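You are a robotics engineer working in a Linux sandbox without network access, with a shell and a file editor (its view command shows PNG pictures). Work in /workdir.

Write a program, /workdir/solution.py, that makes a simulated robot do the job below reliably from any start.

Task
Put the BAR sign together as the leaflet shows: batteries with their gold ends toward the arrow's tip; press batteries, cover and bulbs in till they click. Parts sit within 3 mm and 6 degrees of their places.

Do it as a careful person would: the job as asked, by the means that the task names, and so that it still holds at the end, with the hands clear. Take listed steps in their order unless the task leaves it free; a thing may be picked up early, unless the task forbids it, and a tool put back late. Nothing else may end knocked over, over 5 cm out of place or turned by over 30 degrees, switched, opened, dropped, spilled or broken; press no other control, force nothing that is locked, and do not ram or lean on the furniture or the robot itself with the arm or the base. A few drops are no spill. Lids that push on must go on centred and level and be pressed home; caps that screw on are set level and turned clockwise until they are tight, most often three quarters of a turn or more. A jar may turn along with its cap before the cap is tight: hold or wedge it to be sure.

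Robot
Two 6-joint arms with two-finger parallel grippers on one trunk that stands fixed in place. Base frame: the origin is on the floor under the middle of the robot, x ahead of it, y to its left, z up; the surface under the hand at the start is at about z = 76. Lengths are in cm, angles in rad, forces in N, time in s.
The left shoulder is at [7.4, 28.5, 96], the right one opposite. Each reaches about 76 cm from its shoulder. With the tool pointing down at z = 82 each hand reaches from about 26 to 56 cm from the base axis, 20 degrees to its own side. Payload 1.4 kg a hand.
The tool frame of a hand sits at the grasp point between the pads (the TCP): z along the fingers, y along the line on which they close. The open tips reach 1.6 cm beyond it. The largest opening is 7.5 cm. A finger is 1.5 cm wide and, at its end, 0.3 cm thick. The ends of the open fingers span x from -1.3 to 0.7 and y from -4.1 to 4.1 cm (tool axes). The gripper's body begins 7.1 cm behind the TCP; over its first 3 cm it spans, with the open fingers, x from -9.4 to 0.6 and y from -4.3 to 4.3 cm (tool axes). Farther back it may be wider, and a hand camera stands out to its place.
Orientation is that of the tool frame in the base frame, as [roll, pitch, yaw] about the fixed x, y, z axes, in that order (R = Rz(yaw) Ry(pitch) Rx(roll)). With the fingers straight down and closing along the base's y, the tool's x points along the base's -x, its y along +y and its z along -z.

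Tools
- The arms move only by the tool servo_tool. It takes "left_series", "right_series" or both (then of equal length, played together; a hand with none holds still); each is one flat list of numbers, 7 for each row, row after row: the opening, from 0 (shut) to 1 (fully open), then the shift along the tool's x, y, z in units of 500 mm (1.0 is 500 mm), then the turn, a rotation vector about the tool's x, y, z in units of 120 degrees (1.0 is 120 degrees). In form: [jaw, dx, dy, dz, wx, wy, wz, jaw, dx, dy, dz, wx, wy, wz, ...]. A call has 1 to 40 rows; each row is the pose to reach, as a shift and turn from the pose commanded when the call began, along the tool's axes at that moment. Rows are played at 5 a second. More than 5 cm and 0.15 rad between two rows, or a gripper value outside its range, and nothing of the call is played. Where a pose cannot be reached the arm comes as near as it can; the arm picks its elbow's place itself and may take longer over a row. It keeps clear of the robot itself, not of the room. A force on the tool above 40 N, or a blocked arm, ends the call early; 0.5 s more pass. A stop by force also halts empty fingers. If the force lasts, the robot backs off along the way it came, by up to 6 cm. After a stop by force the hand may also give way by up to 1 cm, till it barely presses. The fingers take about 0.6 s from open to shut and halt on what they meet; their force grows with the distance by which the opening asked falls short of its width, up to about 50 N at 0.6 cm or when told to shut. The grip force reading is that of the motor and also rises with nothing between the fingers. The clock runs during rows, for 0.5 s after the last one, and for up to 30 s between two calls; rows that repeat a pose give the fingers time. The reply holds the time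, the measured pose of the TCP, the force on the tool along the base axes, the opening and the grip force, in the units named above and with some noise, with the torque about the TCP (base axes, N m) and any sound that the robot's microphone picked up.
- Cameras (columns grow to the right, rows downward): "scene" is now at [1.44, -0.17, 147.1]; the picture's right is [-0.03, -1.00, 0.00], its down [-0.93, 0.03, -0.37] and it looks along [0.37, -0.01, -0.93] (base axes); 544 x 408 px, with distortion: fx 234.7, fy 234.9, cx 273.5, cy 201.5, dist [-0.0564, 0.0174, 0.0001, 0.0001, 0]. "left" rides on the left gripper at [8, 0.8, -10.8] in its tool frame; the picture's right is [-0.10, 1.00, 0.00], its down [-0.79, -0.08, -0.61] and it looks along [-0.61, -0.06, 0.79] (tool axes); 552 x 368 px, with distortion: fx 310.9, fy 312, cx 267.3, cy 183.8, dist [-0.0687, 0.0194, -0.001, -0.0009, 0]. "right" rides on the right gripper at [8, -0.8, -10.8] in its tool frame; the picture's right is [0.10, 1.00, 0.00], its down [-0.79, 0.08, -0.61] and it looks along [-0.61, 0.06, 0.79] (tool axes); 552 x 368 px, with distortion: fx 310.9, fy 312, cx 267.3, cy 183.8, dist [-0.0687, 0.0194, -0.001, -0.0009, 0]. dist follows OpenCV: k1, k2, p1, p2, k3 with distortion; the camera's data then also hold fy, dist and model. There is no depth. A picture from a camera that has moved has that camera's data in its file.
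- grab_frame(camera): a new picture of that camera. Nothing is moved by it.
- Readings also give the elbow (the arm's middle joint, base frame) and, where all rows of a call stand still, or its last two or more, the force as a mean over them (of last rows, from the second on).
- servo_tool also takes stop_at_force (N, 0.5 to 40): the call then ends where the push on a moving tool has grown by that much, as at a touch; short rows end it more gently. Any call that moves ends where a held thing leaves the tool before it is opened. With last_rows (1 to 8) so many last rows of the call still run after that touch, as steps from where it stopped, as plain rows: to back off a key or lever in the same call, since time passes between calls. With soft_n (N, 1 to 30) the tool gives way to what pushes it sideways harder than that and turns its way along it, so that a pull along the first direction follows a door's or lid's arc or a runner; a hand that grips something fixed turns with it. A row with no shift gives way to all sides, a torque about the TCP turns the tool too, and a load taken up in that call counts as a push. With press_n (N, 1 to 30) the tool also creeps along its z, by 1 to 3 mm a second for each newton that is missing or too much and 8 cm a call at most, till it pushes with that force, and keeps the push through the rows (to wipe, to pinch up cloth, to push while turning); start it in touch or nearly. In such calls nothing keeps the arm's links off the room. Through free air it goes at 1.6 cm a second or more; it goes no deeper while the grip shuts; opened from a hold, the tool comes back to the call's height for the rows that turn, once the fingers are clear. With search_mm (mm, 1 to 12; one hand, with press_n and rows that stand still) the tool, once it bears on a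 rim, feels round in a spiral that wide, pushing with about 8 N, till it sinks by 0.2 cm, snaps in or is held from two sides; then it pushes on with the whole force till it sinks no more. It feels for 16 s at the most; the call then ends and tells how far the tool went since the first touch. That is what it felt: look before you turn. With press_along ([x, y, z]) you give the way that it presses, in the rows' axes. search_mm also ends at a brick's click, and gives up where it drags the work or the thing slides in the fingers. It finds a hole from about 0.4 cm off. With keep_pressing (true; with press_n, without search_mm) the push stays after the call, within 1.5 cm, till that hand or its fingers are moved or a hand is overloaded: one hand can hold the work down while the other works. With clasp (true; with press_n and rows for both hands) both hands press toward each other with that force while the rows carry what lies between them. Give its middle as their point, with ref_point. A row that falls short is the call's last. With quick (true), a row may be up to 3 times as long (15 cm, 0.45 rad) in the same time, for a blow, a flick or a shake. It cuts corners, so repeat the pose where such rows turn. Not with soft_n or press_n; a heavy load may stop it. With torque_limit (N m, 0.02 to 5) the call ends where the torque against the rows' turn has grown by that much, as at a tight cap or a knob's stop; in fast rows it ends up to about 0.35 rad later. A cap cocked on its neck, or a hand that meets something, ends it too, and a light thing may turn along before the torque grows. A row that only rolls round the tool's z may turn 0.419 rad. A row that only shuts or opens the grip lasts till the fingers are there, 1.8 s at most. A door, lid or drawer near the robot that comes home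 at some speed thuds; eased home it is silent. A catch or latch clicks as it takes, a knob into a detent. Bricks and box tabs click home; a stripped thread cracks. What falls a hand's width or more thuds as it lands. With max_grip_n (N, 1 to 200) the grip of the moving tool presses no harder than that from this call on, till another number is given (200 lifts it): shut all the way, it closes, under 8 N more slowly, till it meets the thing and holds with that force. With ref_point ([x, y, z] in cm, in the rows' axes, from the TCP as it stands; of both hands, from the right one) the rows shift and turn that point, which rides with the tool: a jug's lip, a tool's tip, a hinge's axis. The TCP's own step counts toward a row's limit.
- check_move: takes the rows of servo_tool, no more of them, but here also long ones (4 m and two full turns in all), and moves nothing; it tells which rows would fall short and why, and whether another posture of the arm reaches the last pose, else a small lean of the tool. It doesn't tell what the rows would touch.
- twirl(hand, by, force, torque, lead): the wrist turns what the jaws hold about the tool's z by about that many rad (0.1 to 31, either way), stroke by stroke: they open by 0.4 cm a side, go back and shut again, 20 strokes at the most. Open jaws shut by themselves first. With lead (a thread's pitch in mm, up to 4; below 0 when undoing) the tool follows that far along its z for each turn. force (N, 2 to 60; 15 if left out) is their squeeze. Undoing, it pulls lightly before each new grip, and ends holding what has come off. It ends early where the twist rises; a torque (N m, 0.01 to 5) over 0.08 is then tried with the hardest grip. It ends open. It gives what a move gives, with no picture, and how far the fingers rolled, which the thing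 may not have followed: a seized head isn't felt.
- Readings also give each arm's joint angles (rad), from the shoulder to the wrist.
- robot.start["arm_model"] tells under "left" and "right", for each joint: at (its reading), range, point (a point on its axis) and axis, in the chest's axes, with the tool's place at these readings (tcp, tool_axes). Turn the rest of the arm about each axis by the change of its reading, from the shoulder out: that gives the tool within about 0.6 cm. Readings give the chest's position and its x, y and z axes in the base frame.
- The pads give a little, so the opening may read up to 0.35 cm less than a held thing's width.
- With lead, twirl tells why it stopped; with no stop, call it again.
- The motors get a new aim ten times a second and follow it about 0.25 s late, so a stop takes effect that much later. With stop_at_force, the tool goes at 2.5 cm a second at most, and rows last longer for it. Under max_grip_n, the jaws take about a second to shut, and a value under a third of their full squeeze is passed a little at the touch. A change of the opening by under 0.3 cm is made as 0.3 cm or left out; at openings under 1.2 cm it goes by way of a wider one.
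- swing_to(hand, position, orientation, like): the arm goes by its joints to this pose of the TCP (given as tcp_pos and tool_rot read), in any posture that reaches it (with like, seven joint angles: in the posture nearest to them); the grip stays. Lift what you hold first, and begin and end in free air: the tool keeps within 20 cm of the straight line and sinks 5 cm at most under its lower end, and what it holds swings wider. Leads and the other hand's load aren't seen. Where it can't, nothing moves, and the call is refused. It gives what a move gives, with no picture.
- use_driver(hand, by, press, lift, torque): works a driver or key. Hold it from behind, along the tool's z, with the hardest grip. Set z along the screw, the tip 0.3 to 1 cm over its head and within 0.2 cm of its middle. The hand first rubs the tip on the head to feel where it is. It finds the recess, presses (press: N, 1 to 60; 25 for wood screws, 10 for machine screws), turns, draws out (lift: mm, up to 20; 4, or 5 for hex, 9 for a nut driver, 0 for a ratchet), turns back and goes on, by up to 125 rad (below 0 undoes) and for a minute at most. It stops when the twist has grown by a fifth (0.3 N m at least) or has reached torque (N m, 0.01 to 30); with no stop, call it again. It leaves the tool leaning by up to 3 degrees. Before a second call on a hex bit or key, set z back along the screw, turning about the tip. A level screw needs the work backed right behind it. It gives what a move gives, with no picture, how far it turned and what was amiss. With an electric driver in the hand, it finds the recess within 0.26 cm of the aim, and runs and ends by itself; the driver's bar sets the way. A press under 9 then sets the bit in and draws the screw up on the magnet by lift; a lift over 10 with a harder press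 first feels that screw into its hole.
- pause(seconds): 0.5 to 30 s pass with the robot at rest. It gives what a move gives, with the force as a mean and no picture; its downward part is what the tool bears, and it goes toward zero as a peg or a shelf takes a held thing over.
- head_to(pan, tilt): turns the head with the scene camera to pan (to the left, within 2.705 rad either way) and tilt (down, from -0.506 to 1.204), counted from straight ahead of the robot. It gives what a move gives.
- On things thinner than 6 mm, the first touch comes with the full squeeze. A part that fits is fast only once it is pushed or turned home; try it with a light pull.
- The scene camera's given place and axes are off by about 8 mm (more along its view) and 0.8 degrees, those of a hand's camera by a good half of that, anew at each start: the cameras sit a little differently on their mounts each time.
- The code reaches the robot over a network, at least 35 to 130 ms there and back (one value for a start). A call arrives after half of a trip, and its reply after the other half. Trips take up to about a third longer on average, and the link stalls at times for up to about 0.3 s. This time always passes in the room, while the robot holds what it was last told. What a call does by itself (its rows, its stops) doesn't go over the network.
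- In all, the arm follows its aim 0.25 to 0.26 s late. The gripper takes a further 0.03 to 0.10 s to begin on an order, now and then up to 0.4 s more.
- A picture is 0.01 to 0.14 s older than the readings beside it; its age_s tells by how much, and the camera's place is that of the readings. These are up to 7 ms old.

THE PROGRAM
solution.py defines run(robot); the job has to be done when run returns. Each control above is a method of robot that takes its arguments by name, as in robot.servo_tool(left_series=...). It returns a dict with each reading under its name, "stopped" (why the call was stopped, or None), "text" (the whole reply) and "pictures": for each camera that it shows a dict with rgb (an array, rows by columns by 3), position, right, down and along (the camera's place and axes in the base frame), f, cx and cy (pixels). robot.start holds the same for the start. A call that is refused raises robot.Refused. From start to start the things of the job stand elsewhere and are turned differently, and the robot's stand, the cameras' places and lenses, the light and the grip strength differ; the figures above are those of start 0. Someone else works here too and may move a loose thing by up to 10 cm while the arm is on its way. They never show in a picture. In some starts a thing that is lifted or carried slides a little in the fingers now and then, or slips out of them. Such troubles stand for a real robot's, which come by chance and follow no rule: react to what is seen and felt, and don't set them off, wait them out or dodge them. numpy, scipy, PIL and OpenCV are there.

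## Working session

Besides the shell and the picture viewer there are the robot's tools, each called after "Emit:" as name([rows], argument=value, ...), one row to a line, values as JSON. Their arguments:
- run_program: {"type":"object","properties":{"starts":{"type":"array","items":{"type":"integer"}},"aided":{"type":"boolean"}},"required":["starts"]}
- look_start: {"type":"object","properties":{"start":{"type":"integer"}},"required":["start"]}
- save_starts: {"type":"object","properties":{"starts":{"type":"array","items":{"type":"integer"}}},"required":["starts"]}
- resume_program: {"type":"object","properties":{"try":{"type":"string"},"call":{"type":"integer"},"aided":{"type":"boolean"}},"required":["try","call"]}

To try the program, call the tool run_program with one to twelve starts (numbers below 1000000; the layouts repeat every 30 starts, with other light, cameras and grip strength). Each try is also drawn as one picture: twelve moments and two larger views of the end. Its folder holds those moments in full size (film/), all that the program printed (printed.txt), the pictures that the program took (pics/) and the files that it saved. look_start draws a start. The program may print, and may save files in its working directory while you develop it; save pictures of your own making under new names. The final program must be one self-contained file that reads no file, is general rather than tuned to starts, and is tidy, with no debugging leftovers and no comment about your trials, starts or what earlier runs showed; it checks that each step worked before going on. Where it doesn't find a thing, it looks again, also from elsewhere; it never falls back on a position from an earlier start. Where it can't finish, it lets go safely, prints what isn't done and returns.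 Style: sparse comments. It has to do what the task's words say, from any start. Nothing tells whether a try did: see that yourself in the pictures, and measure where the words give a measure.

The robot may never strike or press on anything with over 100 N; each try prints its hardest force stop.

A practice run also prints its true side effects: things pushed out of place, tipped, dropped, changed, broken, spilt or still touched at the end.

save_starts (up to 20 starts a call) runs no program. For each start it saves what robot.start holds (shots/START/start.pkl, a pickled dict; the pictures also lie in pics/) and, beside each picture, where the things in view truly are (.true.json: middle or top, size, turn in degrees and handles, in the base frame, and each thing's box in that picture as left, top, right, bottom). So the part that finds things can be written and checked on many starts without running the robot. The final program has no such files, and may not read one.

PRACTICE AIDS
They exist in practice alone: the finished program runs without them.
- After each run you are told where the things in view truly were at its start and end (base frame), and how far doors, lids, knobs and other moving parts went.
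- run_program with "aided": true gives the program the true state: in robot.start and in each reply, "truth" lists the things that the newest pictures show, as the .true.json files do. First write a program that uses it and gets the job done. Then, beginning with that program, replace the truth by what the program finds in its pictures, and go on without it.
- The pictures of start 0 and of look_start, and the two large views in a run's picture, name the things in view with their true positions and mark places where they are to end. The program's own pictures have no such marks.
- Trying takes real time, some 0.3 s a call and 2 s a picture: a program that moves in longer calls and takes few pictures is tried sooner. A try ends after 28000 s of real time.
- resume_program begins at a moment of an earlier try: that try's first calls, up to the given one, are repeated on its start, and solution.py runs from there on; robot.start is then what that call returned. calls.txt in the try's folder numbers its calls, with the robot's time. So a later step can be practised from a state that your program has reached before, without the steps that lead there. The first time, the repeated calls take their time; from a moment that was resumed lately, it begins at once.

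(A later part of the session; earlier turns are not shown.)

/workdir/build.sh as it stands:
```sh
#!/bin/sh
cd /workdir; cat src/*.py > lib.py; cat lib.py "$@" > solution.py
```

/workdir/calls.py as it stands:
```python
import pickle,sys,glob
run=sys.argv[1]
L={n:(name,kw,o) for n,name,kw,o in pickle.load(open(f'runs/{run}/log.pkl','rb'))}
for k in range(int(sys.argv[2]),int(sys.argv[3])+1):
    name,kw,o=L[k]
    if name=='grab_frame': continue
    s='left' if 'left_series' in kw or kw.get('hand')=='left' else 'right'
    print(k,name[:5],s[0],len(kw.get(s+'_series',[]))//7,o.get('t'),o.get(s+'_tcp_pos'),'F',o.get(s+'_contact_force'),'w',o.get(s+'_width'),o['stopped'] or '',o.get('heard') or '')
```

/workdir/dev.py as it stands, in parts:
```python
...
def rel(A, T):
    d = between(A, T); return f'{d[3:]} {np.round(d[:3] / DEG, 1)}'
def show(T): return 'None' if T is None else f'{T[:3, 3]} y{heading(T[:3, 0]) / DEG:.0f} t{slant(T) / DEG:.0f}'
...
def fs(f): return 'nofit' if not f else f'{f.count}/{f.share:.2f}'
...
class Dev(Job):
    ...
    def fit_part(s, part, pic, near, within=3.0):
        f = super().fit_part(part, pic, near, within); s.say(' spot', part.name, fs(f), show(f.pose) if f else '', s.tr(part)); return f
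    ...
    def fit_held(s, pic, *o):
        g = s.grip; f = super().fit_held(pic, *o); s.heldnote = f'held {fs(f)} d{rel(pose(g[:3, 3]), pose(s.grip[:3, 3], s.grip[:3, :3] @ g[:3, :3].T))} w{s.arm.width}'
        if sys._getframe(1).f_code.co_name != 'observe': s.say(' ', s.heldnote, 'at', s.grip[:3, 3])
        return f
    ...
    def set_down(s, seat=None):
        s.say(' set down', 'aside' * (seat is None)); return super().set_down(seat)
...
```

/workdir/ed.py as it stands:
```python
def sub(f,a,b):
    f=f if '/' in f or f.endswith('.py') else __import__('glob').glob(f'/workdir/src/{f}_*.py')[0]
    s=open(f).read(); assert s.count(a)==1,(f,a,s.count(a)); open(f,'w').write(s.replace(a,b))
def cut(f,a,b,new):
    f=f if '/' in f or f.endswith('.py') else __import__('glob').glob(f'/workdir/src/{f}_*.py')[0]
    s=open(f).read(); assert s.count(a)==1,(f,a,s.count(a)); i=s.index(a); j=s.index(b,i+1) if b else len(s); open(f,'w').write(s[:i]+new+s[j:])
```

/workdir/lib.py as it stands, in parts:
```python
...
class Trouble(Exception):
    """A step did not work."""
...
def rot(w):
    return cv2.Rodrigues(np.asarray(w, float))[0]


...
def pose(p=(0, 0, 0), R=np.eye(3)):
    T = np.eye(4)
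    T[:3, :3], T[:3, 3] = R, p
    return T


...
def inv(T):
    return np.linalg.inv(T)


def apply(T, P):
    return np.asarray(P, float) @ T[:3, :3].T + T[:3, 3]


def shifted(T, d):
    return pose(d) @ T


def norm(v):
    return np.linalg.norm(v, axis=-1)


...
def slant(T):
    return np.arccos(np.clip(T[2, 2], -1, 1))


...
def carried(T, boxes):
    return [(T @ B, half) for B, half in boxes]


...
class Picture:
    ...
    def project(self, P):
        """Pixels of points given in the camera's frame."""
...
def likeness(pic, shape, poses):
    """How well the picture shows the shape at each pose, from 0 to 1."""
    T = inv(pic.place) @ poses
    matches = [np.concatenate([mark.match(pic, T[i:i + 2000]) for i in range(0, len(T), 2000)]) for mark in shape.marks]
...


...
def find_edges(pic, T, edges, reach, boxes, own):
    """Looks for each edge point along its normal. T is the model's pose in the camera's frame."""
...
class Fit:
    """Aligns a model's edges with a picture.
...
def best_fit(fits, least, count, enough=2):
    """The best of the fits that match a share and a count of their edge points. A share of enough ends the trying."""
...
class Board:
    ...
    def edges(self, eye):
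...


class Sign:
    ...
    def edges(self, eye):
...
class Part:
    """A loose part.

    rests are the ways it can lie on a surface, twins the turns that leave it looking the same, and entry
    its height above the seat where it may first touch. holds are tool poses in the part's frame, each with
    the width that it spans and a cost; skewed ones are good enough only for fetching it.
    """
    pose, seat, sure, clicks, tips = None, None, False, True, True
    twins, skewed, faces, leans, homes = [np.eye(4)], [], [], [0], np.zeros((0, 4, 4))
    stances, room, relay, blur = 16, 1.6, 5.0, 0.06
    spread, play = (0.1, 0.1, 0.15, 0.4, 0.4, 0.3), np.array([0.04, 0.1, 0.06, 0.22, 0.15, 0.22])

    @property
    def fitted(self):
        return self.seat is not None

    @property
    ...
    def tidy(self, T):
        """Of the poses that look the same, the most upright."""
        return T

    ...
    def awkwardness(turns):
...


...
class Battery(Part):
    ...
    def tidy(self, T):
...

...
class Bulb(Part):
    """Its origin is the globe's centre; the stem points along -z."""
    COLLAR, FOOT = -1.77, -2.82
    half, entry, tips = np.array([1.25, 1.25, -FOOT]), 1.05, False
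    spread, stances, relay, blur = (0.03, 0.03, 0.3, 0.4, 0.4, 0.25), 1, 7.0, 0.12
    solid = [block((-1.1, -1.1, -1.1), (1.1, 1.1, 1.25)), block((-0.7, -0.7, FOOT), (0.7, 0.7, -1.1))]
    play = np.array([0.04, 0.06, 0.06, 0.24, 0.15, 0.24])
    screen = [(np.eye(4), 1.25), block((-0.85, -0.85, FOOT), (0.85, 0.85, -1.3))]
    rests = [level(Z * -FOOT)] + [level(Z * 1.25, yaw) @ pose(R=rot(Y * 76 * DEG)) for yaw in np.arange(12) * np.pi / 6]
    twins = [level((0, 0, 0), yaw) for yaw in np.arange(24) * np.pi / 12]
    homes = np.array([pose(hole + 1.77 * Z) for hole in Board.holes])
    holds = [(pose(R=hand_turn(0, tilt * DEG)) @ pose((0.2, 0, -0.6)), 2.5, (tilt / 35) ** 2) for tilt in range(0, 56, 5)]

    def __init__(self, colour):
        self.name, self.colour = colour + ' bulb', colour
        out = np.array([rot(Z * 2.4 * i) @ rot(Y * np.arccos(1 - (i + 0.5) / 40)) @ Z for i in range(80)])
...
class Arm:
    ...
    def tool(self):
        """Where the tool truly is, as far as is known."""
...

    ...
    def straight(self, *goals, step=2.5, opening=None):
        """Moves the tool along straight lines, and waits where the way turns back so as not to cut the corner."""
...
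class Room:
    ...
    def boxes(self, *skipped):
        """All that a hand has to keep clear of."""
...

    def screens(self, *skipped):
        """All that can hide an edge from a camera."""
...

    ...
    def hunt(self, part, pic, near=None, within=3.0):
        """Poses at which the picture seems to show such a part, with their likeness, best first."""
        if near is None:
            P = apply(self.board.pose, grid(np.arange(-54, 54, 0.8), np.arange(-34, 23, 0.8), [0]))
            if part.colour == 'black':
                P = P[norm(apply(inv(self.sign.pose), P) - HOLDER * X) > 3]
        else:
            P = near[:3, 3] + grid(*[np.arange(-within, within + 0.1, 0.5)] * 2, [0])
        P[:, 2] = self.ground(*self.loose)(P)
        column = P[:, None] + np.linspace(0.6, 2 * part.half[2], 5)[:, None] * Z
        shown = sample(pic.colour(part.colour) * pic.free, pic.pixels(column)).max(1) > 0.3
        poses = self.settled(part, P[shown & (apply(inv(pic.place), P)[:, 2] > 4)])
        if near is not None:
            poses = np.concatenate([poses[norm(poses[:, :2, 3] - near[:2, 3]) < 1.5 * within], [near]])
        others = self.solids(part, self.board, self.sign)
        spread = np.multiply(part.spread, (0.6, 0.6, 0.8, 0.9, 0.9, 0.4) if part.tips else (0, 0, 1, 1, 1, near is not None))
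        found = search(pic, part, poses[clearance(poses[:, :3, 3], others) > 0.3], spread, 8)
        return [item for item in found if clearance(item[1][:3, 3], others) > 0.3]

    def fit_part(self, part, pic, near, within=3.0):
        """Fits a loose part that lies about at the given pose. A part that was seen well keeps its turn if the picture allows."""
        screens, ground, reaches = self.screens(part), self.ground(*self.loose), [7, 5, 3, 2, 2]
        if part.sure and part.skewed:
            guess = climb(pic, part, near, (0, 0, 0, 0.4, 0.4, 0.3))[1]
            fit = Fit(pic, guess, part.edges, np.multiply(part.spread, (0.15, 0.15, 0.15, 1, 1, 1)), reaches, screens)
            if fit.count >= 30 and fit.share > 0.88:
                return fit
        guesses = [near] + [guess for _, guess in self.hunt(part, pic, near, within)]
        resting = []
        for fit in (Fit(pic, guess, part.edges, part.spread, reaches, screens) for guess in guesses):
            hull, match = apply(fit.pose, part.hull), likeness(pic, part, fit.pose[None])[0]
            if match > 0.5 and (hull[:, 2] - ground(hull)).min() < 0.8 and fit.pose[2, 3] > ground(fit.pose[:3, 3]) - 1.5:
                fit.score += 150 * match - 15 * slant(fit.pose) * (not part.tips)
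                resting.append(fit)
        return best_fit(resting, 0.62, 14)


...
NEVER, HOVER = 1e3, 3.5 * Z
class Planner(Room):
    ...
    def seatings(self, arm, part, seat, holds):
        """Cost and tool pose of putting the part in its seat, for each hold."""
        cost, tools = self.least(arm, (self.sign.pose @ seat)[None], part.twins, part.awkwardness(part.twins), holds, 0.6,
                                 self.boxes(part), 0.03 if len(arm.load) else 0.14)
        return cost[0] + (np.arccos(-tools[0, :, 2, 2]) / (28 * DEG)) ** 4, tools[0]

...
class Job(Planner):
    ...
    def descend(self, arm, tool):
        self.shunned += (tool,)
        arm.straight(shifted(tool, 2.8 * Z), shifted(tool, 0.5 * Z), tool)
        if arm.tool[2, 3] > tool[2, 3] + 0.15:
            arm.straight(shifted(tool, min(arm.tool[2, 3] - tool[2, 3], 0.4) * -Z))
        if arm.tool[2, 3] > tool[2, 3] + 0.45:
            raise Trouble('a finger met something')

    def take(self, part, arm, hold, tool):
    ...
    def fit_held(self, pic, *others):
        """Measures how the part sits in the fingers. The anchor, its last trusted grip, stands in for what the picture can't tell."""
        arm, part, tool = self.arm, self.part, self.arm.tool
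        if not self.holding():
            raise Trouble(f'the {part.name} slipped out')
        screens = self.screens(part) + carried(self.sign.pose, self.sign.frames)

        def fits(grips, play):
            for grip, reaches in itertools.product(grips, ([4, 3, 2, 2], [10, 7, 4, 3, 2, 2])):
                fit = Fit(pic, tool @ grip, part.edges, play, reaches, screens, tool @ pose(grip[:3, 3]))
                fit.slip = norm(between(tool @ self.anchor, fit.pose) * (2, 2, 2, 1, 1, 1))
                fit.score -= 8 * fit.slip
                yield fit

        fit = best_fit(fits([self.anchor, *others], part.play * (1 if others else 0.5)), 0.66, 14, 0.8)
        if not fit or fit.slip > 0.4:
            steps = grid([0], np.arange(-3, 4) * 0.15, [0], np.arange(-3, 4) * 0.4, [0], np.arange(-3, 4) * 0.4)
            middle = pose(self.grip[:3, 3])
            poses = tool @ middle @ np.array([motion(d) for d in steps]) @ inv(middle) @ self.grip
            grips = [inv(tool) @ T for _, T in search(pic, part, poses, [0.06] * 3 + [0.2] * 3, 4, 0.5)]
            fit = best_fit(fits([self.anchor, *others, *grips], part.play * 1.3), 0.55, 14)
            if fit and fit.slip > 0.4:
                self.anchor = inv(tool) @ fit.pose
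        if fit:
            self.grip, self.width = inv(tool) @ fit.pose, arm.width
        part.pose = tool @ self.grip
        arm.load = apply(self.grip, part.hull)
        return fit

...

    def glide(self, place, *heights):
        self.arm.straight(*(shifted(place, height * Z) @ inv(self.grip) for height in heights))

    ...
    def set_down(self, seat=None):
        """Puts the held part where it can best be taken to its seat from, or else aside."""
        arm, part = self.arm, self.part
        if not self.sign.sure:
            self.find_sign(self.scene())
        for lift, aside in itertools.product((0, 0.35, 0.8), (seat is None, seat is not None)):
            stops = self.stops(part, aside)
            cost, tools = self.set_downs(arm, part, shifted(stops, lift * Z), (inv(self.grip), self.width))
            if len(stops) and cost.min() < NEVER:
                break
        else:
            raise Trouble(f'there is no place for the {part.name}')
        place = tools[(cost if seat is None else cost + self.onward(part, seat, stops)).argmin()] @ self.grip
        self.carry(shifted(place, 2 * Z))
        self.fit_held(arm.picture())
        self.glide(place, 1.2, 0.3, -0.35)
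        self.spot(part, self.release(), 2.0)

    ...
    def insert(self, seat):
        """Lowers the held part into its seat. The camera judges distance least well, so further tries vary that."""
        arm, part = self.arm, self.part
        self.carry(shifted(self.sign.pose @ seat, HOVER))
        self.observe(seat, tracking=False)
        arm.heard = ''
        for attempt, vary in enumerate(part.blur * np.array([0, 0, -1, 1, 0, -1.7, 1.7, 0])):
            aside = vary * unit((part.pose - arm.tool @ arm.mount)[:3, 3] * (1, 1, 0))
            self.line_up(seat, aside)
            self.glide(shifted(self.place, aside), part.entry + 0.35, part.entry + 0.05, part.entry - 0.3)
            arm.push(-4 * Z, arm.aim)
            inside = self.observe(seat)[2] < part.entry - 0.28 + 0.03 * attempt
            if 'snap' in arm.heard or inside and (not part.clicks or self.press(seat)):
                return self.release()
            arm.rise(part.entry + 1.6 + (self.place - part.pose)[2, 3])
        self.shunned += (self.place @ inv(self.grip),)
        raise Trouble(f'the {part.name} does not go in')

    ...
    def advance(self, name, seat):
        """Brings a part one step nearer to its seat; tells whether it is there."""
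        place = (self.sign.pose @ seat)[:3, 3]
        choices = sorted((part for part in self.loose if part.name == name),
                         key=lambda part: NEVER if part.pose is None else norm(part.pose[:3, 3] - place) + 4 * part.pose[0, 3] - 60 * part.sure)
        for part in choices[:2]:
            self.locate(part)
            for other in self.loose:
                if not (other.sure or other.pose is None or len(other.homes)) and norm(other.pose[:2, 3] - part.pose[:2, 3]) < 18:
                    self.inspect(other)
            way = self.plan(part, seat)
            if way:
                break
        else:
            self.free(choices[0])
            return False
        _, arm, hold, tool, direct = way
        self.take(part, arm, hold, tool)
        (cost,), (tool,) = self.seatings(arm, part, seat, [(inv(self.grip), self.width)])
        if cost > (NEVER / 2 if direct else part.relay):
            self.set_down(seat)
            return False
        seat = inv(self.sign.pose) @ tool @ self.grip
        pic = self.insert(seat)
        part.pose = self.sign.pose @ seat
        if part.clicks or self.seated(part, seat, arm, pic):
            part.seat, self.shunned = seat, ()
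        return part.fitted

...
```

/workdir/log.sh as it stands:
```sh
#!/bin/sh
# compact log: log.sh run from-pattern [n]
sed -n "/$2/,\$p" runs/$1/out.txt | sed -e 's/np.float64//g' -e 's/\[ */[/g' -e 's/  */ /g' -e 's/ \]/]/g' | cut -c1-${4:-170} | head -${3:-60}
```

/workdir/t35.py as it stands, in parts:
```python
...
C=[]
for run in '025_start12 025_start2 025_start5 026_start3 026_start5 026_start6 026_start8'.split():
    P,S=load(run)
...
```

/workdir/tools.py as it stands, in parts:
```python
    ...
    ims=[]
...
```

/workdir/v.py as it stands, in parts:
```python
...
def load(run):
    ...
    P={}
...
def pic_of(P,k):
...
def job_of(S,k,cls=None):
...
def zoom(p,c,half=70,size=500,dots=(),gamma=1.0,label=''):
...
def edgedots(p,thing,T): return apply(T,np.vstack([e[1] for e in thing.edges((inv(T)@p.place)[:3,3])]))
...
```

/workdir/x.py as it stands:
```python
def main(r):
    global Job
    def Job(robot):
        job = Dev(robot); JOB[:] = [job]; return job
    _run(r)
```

```bash
cd /workdir; cat > t39.py <<'E'
from v import *
ims=[]
P,S=load('026_start8')
for k in (326,330,367,369,371,380):
    j=job_of(S,k); p=pic_of(P,k); part=min(j.loose,key=lambda b:norm(b.pose[:2,3]-(54.1,-38.8))); near=pose((54.1,-38.8,80.77))
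    G=[near]+[g for _,g in j.hunt(part,p,near,1.5)]
    F=[Fit(p,g,part.edges,part.spread,[7,5,3,2,2],j.screens(part)) for g in G]
    for f in F[:4]: print(k,show(f.pose),fs(f),round(f.score),likeness(p,part,f.pose[None]).round(2))
    f=max([f for f in F if slant(f.pose)<.3],key=lambda f:f.score); T=inv(p.place)@f.pose
    _,uv,_,_,_=find_edges(p,T,part.edges(inv(T)[:3,3]),2,carried(inv(f.pose),j.screens(part)),())
    ims.append(zoom(p,apply(f.pose,(0,0,-.5)),50,330,[(edgedots(p,part,f.pose),(0,0,255)),(uv,(0,200,0))],1.3))
cv2.imwrite('v/a.png',np.hstack(ims))
E
python3 t39.py; ./log.sh 026_start8 '^241 ADV' 12 260; ./log.sh 026_start6 '^299 ADV' 9 160
```

```text
326 [ 54.1  -38.73  80.78] y7 t0 43/0.83 34 [0.92]
326 [ 54.14 -38.74  80.72] y-13 t0 43/0.86 36 [0.93]
326 [ 54.16 -38.74  80.67] y-83 t0 37/0.80 28 [0.92]
326 [ 54.17 -38.74  80.64] y-17 t76 47/0.65 20 [0.89]
330 [ 53.92 -38.62  80.81] y8 t2 43/0.77 28 [0.99]
330 [ 53.91 -38.62  80.82] y-19 t1 42/0.75 27 [0.99]
330 [ 53.92 -38.62  80.81] y-103 t1 43/0.77 29 [0.99]
330 [ 53.95 -38.63  80.77] y-61 t76 51/0.71 23 [0.89]
367 [ 54.13 -38.87  80.78] y-8 t1 34/0.65 16 [0.92]
367 [ 54.19 -38.88  80.66] y-91 t0 31/0.70 18 [0.91]
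367 [ 54.18 -38.88  80.69] y4 t1 36/0.69 20 [0.91]
367 [ 54.26 -38.88  80.55] y2 t76 52/0.72 29 [0.86]
369 [ 54.12 -38.86  80.78] y-8 t0 43/0.83 34 [0.88]
369 [ 54.18 -38.87  80.67] y-86 t0 37/0.84 30 [0.88]
369 [ 54.14 -38.86  80.75] y-14 t0 44/0.85 36 [0.88]
369 [ 54.15 -38.87  80.7 ] y9 t76 57/0.79 40 [0.83]
371 [ 54.1  -38.72  80.78] y8 t1 30/0.58 8 [0.97]
371 [ 54.11 -38.72  80.77] y-76 t1 28/0.54 4 [0.97]
371 [ 54.19 -38.73  80.64] y15 t0 8/0.18 -29 [0.97]
371 [ 54.17 -38.73  80.65] y10 t76 53/0.74 26 [0.9]
380 [ 54.08 -38.77  80.77] y8 t1 32/0.62 12 [0.97]
380 [ 54.14 -38.78  80.7 ] y-77 t1 24/0.46 -5 [0.97]
380 [ 54.1  -38.78  80.76] y-28 t1 28/0.54 3 [0.98]
380 [ 54.09 -38.77  80.74] y-8 t76 50/0.69 23 [0.91]
241 ADVANCE tile R [4.99 0.] t 425 real 495
241 plan tile R 9.4 left tilt 35 span 4.4 direct True
244 spot tile R 117/0.92 [34.04 5.4 77.12] y178 t0 T[35.2, 5.6, 77.0] y178 t0
246 landed [-0.08 0.02 -0.15]
249 held 84/0.86 d[-0.05 0.04 -0.] [-1.3 -0.4 -0.6] w4.28 at [-1.29 0.04 2.78]
 250 servo l 18 [42.97 7.37 84.47] F [3. -2.2 -0.2] w 0.0 stopped in row 6 (left hand): the held thing left the tool [reset] 
Trying again: the left arm was stopped.
253 REVIEW
255 board [59.65 -10.84 77.2] y-90 t0 sign [59.63 10.02 77.2] y-89 t0
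 tile R [35.45 10.07 76.9] y176 t1 T[36.5, 10.4, 77.0] y-178 t0
255 ADVANCE tile R [4.99 0.] t 458 real 529
257 spot tile R 126/0.99 [35.22 10.15 77.18] y-178 t0 T[36.5, 10.4, 77.0] y-178 t0
299 ADVANCE white bulb [0. -5.] t 548 real 660
302 spot white bulb 39/0.75 [50. -33.45 80.8] y-87 t1 T[49.7, -33.5, 79.9] y-90 t0
304 spot white bulb 45/0.90 [49.96 -33.53 80.9] y-112 t1 T[49.7, -33.5, 79.9] y-90 t0
304 plan white bulb 7.3 right tilt 0 span 2.5 direct False
306 spot white bulb 48/0.67 [50.06 -33.37 80.77] y83 t76 T[49.7, -33.5, 79.9] y-90 t0
308 spot white bulb 34/0.77 [50. -33.48 80.91] y-100 t0 T[49.7, -33.5, 79.9] y-90 t0
310 spot white bulb 44/0.88 [49.59 -33.58 80.59] y17 t1 T[49.7, -33.5, 79.9] y-90 t0
312 spot white bulb 41/0.82 [49.59 -33.71 80.64] y0 t1 T[49.7, -33.5, 79.9] y-90 t0
313 landed [-0.01 0.01 0.02]
```

View /workdir/v/a.png

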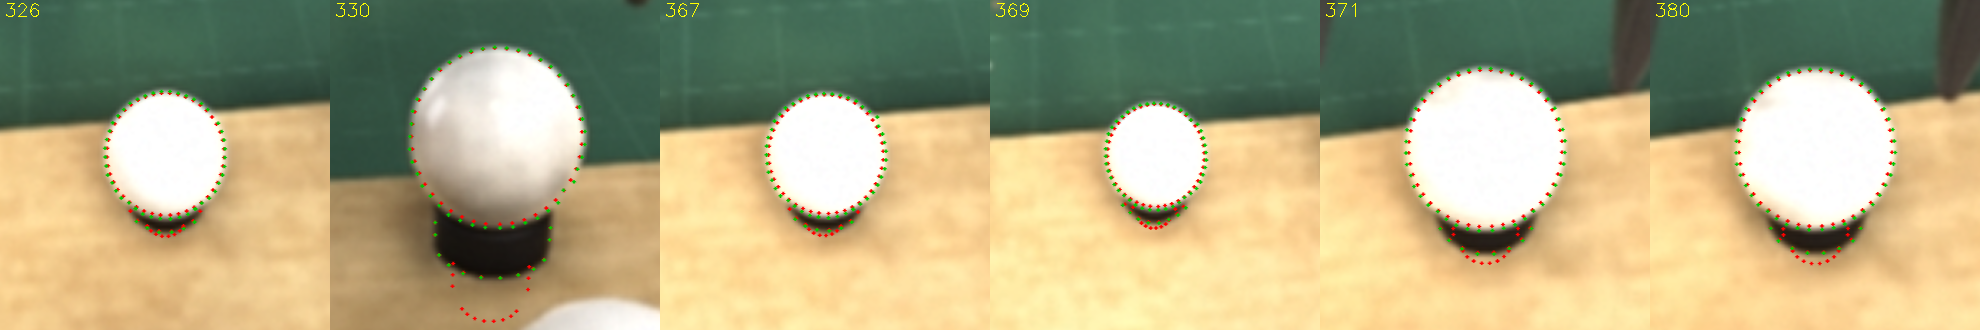

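```bash
cd /workdir; ./log.sh 026_start6 '^313 ' 9 160; python3 calls.py 026_start6 316 324 | cut -c1-170
```

```text
313 landed [-0.01 0.01 0.02]
316 held nofit d[0. 0. 0.] [0. 0. 0.] w2.3 at [-0.19 -0. 0.62]
316 set down 
318 held nofit d[0. 0. 0.] [0. 0. 0.] w2.3 at [-0.19 -0. 0.62]
324 spot white bulb 49/0.94 [42.68 -2.69 78.57] y-145 t76 T[43.6, -2.2, 78.3] y-48 t77
324 ADVANCE white bulb [0. -5.] t 598 real 714
324 plan white bulb 2.6 left tilt 46 span 2.5 direct True
327 spot white bulb 63/0.88 [42.91 -2.58 78.63] y-140 t75 T[43.6, -2.2, 78.3] y-48 t77
329 landed [0.09 -0.11 0.06]
317 servo r 17 591.0 [44.48, -0.73, 83.0] F [-0.9, -3.7, 0.4] w 2.3  
319 servo r 4 592.9 [44.46, -0.84, 80.88] F [-1.2, -2.9, 0.2] w 2.3  
320 servo r 3 594.2 [44.44, -0.88, 80.85] F [0.5, 1.1, 1.7] w 2.3  
321 servo r 4 595.6 [44.31, -0.94, 80.69] F [0.3, -0.2, 0.0] w 3.14  
322 servo r 3 596.9 [44.35, -0.98, 84.82] F [0.3, 0.5, -0.8] w 3.14  
323 servo r 4 598.5 [44.41, -0.94, 84.98] F [0.8, 0.5, -0.6] w 7.46  
```

```bash
cd /workdir; cat > t40.py <<'E'
from v import *
ims=[]
P,S=load('026_start8')
for k in (371,):
    j=job_of(S,k); p=pic_of(P,k); part=min(j.loose,key=lambda b:norm(b.pose[:2,3]-(54.1,-38.8))); near=pose((54.1,-38.8,80.77))
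    f=Fit(p,near,part.edges,part.spread,[7,5,3,2,2],j.screens(part)); T=inv(p.place)@f.pose
    Q,uv,n,o,_=find_edges(p,T,part.edges(inv(T)[:3,3]),2,carried(inv(f.pose),j.screens(part)),())
    print(f.swell,np.round(((uv-p.project(apply(T,Q)))*n).sum(1),1))
P,S=load('026_start6')
for k in (312,316,318,324):
    j=job_of(S,k); p=pic_of(P,k); part=j.part or min(j.loose,key=lambda b:norm((b.pose-p.tool)[:3,3]) if b.pose is not None else 99); T=j.arm.tool@j.grip if j.part else part.pose
    if j.part: print(k,[fs(Fit(p,T,part.edges,part.play,r,j.screens(part))) for r in ([4,3,2,2],[10,7,4,3,2,2])],[t for t in p.truth if 'white' in t['name']][-1])
    ims.append(zoom(p,apply(T,(0,0,-.5)),70,450,[(edgedots(p,part,T),(0,0,255))],1.0))
cv2.imwrite('v/a.png',np.hstack(ims))
E
python3 t40.py
```

```text
0.028034821091421656 [1.3 1.2 1.2 0.9 0.5 0.8 0.8 0.7 0.9 0.9 0.8 0.9 0.8 0.6 0.9 0.7 0.9 0.6 0.4 0.5 0.4 0.5 0.7 0.5 0.7 0.5 0.6 0.7 0.8 0.9 1.  1.1 0.8 0.9 1.1 0.8 1.2 1.  0.9 0.4 0.9 1.2 1.2 1.3 0.1 0.2 0.2 0.4 0.5
 0.2 0.5 0.3]
316 ['24/0.48', '19/0.37'] {'name': 'white globe bulb', 'centre': [56.0, 4.9, 81.2], 'size': [2.5, 2.5, 4.1], 'yaw': 61.0, 'tilt': 0, 'foot_top_z': [79.2, 83.3]}
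318 ['28/0.54', '26/0.51'] {'name': 'white globe bulb', 'centre': [56.0, 4.9, 81.2], 'size': [2.5, 2.5, 4.1], 'yaw': 61.0, 'tilt': 0, 'foot_top_z': [79.2, 83.3]}
```

View /workdir/v/a.png

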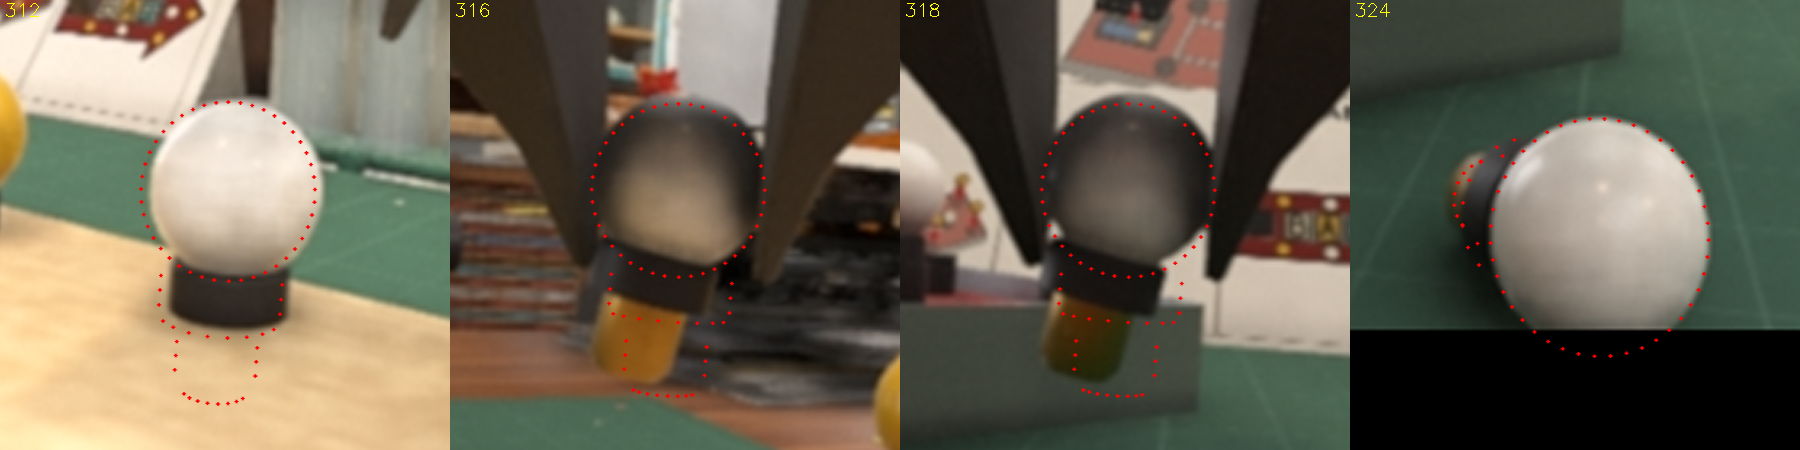

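```bash
cd /workdir; cat > t41.py <<'E'
from v import *
P,S=load('026_start8'); k=371
j=job_of(S,k); p=pic_of(P,k); part=min(j.loose,key=lambda b:norm(b.pose[:2,3]-(54.1,-38.8))); near=pose((54.1,-38.8,80.77))
for reaches in ([7],[7,5],[7,5,3],[7,5,3,2],[7,5,3,2,2],[7,5,3,2,2,2,2]):
    f=Fit(p,near,part.edges,part.spread,reaches,j.screens(part)); T=inv(p.place)@f.pose
    Q,uv,n,o,_=find_edges(p,T,part.edges(inv(T)[:3,3]),2,carried(inv(f.pose),j.screens(part)),())
    print(reaches,fs(f),f.swell,f.motion,o.sum(),((uv-p.project(apply(T,Q)))*n).sum(1)[:44].mean())
E
python3 t41.py; grep -n SWELL lib.py dev.py v.py tools.py
```

```text
[7] 50/0.96 0.2645227311545819 [-0.   -0.01  0.05 -0.11  0.1   0.14] 52 0.5927314665327276
[7, 5] 29/0.56 0.04308735823807821 [-0.01 -0.01  0.13 -0.01  0.08  0.02] 52 0.8137271276950325
[7, 5, 3] 32/0.62 0.04017529023448273 [-0.01 -0.01  0.16 -0.01  0.08  0.02] 52 0.8168688910081982
[7, 5, 3, 2] 29/0.56 0.022871320142663423 [-0.01 -0.01  0.14  0.    0.08  0.01] 52 0.8035603835755466
[7, 5, 3, 2, 2] 30/0.58 0.028034821091421656 [-0.01 -0.01  0.15 -0.    0.08  0.01] 52 0.8267413281454633
[7, 5, 3, 2, 2, 2, 2] 29/0.56 0.023307305027332654 [-0.01 -0.01  0.13 -0.    0.08  0.01] 52 0.831742947934385
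lib.py:138:SWELL = 0.4
lib.py:406:        prior = np.diag(1 / np.square([*spread, SWELL]))
```

```bash
cd /workdir; python3 - <<'E'
from ed import *
sub('d',"(0.03, 0.03, 0.3, 0.4, 0.4, 0.25), 1, 7.0, 0.12","(0.03, 0.03, 0.06, 0.4, 0.4, 0.25), 1, 7.0, 0.12")
sub('f',"else (0, 0, 1, 1, 1, near is not None))","else (0, 0, 5, 1, 1, near is not None))")
sub('f',"- 15 * slant(fit.pose)","- 30 * slant(fit.pose)")
sub('d',"""    twins, skewed, faces, leans, homes = [np.eye(4)], [], [], [0], np.zeros((0, 4, 4))""","""    twins, skewed, faces, rolls, leans, homes = [np.eye(4)], [], [], [], [0], np.zeros((0, 4, 4))""")
sub('d',"""    screen = [(np.eye(4), 1.25)""","""    rolls = [pose(R=rot(angle * axis)) for angle in (0.18, -0.18, 0.4, -0.4) for axis in (X, Y)]
    screen = [(np.eye(4), 1.25)""")
sub('d',"""the width that it spans and a cost; skewed ones are good enough only for fetching it.""","""the width that it spans and a cost; skewed ones are good enough only for fetching it. rolls are turns
    that the closing fingers may give it.""")
sub('h',"""        fit = best_fit(fits([self.anchor, *others], part.play * (1 if others else 0.5)), 0.66, 14, 0.8)
""","""        rolled = [self.anchor @ roll for roll in part.rolls]
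        fit = best_fit(fits([self.anchor, *others, *rolled], part.play * (1 if others else 0.5)), 0.66, 14, 0.8)
""")
sub('h',"fit = best_fit(fits([self.anchor, *others, *grips], part.play * 1.3), 0.55, 14)","fit = best_fit(fits([self.anchor, *others, *rolled, *grips], part.play * 1.3), 0.55, 14)")
sub('g',"""part.awkwardness(part.twins), holds, 0.6,
                                 self.boxes(part), 0.03 if len(arm.load) else 0.14)""","""part.awkwardness(part.twins), holds, room,
                                 self.boxes(part), spare)""")
sub('g','''        """Cost and tool pose of putting the part in its seat, for each hold."""
''','''        """Cost and tool pose of putting the part in its seat, for each hold. A hold not yet taken needs more margin."""
        room, spare = (0.1, 0.06) if len(arm.load) else (0.6, 0.14)
''')
sub('h',"""        arm.straight(shifted(tool, 2.8 * Z), shifted(tool, 0.5 * Z), tool)
""","""        arm.straight(shifted(tool, 2.8 * Z), shifted(tool, 0.5 * Z), shifted(tool, 0.25 * Z), tool, step=0.8)
""")
sub('h',"""    def glide(self, place, *heights):
        self.arm.straight(*(shifted(place, height * Z) @ inv(self.grip) for height in heights))""","""    def glide(self, place, *heights, step=2.5):
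        self.arm.straight(*(shifted(place, height * Z) @ inv(self.grip) for height in heights), step=step)""")
sub('h',"self.glide(place, 1.2, 0.3, -0.35)","self.glide(place, 1.2, -0.35, step=0.25)")
sub('h',"""        self.take(part, arm, hold, tool)
        (cost,), (tool,) = self.seatings(arm, part, seat, [(inv(self.grip), self.width)])
        if cost > (NEVER / 2 if direct else part.relay):
            self.set_down(seat)
            return False
""","""        planned = tuple(self.seatings(arm, part, seat, [hold])[1]) if direct else ()
        self.take(part, arm, hold, tool)
        (cost,), (tool,) = self.seatings(arm, part, seat, [(inv(self.grip), self.width)])
        self.shunned += planned
        if cost > (NEVER / 2 if direct else part.relay):
            self.set_down(seat)
            return False
""")
sub('h',"""        self.shunned += (self.place @ inv(self.grip),)
        raise Trouble(f'the {part.name} does not go in')""","""        raise Trouble(f'the {part.name} does not go in')""")
E
./build.sh dev.py x.py; python3 t41.py | tail -2; cat > t42.py <<'E'
from v import *
P,S=load('026_start6')
for k in (316,318):
    j=job_of(S,k); p=pic_of(P,k); g=j.grip; f=j.fit_held(p,g); print(k,fs(f),rel(g,j.grip))
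for k in (306,324,327):
    j=job_of(S,k); p=pic_of(P,k); part=min([b for b in j.loose if b.name=='white bulb'],key=lambda b:norm((b.pose-p.tool)[:3,3])); f=j.fit_part(part,p,part.pose,2); print(k,fs(f),show(part.tidy(f.pose)))
P,S=load('026_start8')
for k in (326,330,367,369,371,380):
    j=job_of(S,k); p=pic_of(P,k); part=min(j.loose,key=lambda b:norm(b.pose[:2,3]-(54.1,-38.8))); f=j.fit_part(part,p,pose((54.1,-38.8,80.77)),2); print(k,fs(f),show(f.pose))
E
python3 t42.py
```

```text
[7, 5, 3, 2, 2] 52/1.00 0.39678608682378574 [-0.01 -0.04 -0.   -0.16  0.11  0.21] 52 0.46698728181019683
[7, 5, 3, 2, 2, 2, 2] 52/1.00 0.40119694260678146 [-0.01 -0.04  0.   -0.16  0.11  0.21] 52 0.4573991588126342
316 31/0.66 [ 0.09 -0.08  0.11] [12.4  0.5 -0.5]
318 38/0.81 [ 0.02 -0.03  0.15] [10.7 -4.3 -0.8]
306 50/1.00 [ 50.07 -33.48  80.95] y0 t0
324 45/0.87 [42.7  -2.69 78.56] y-145 t77
327 66/0.92 [42.9  -2.59 78.71] y-140 t76
326 50/1.00 [ 54.03 -38.73  80.88] y-0 t1
330 48/0.86 [ 53.79 -38.6   80.87] y-14 t2
367 49/0.98 [ 54.05 -38.86  80.9 ] y0 t2
369 52/1.00 [ 54.06 -38.86  80.85] y0 t1
371 52/1.00 [ 53.95 -38.69  80.97] y-84 t2
380 52/1.00 [ 53.95 -38.74  80.95] y0 t2
```

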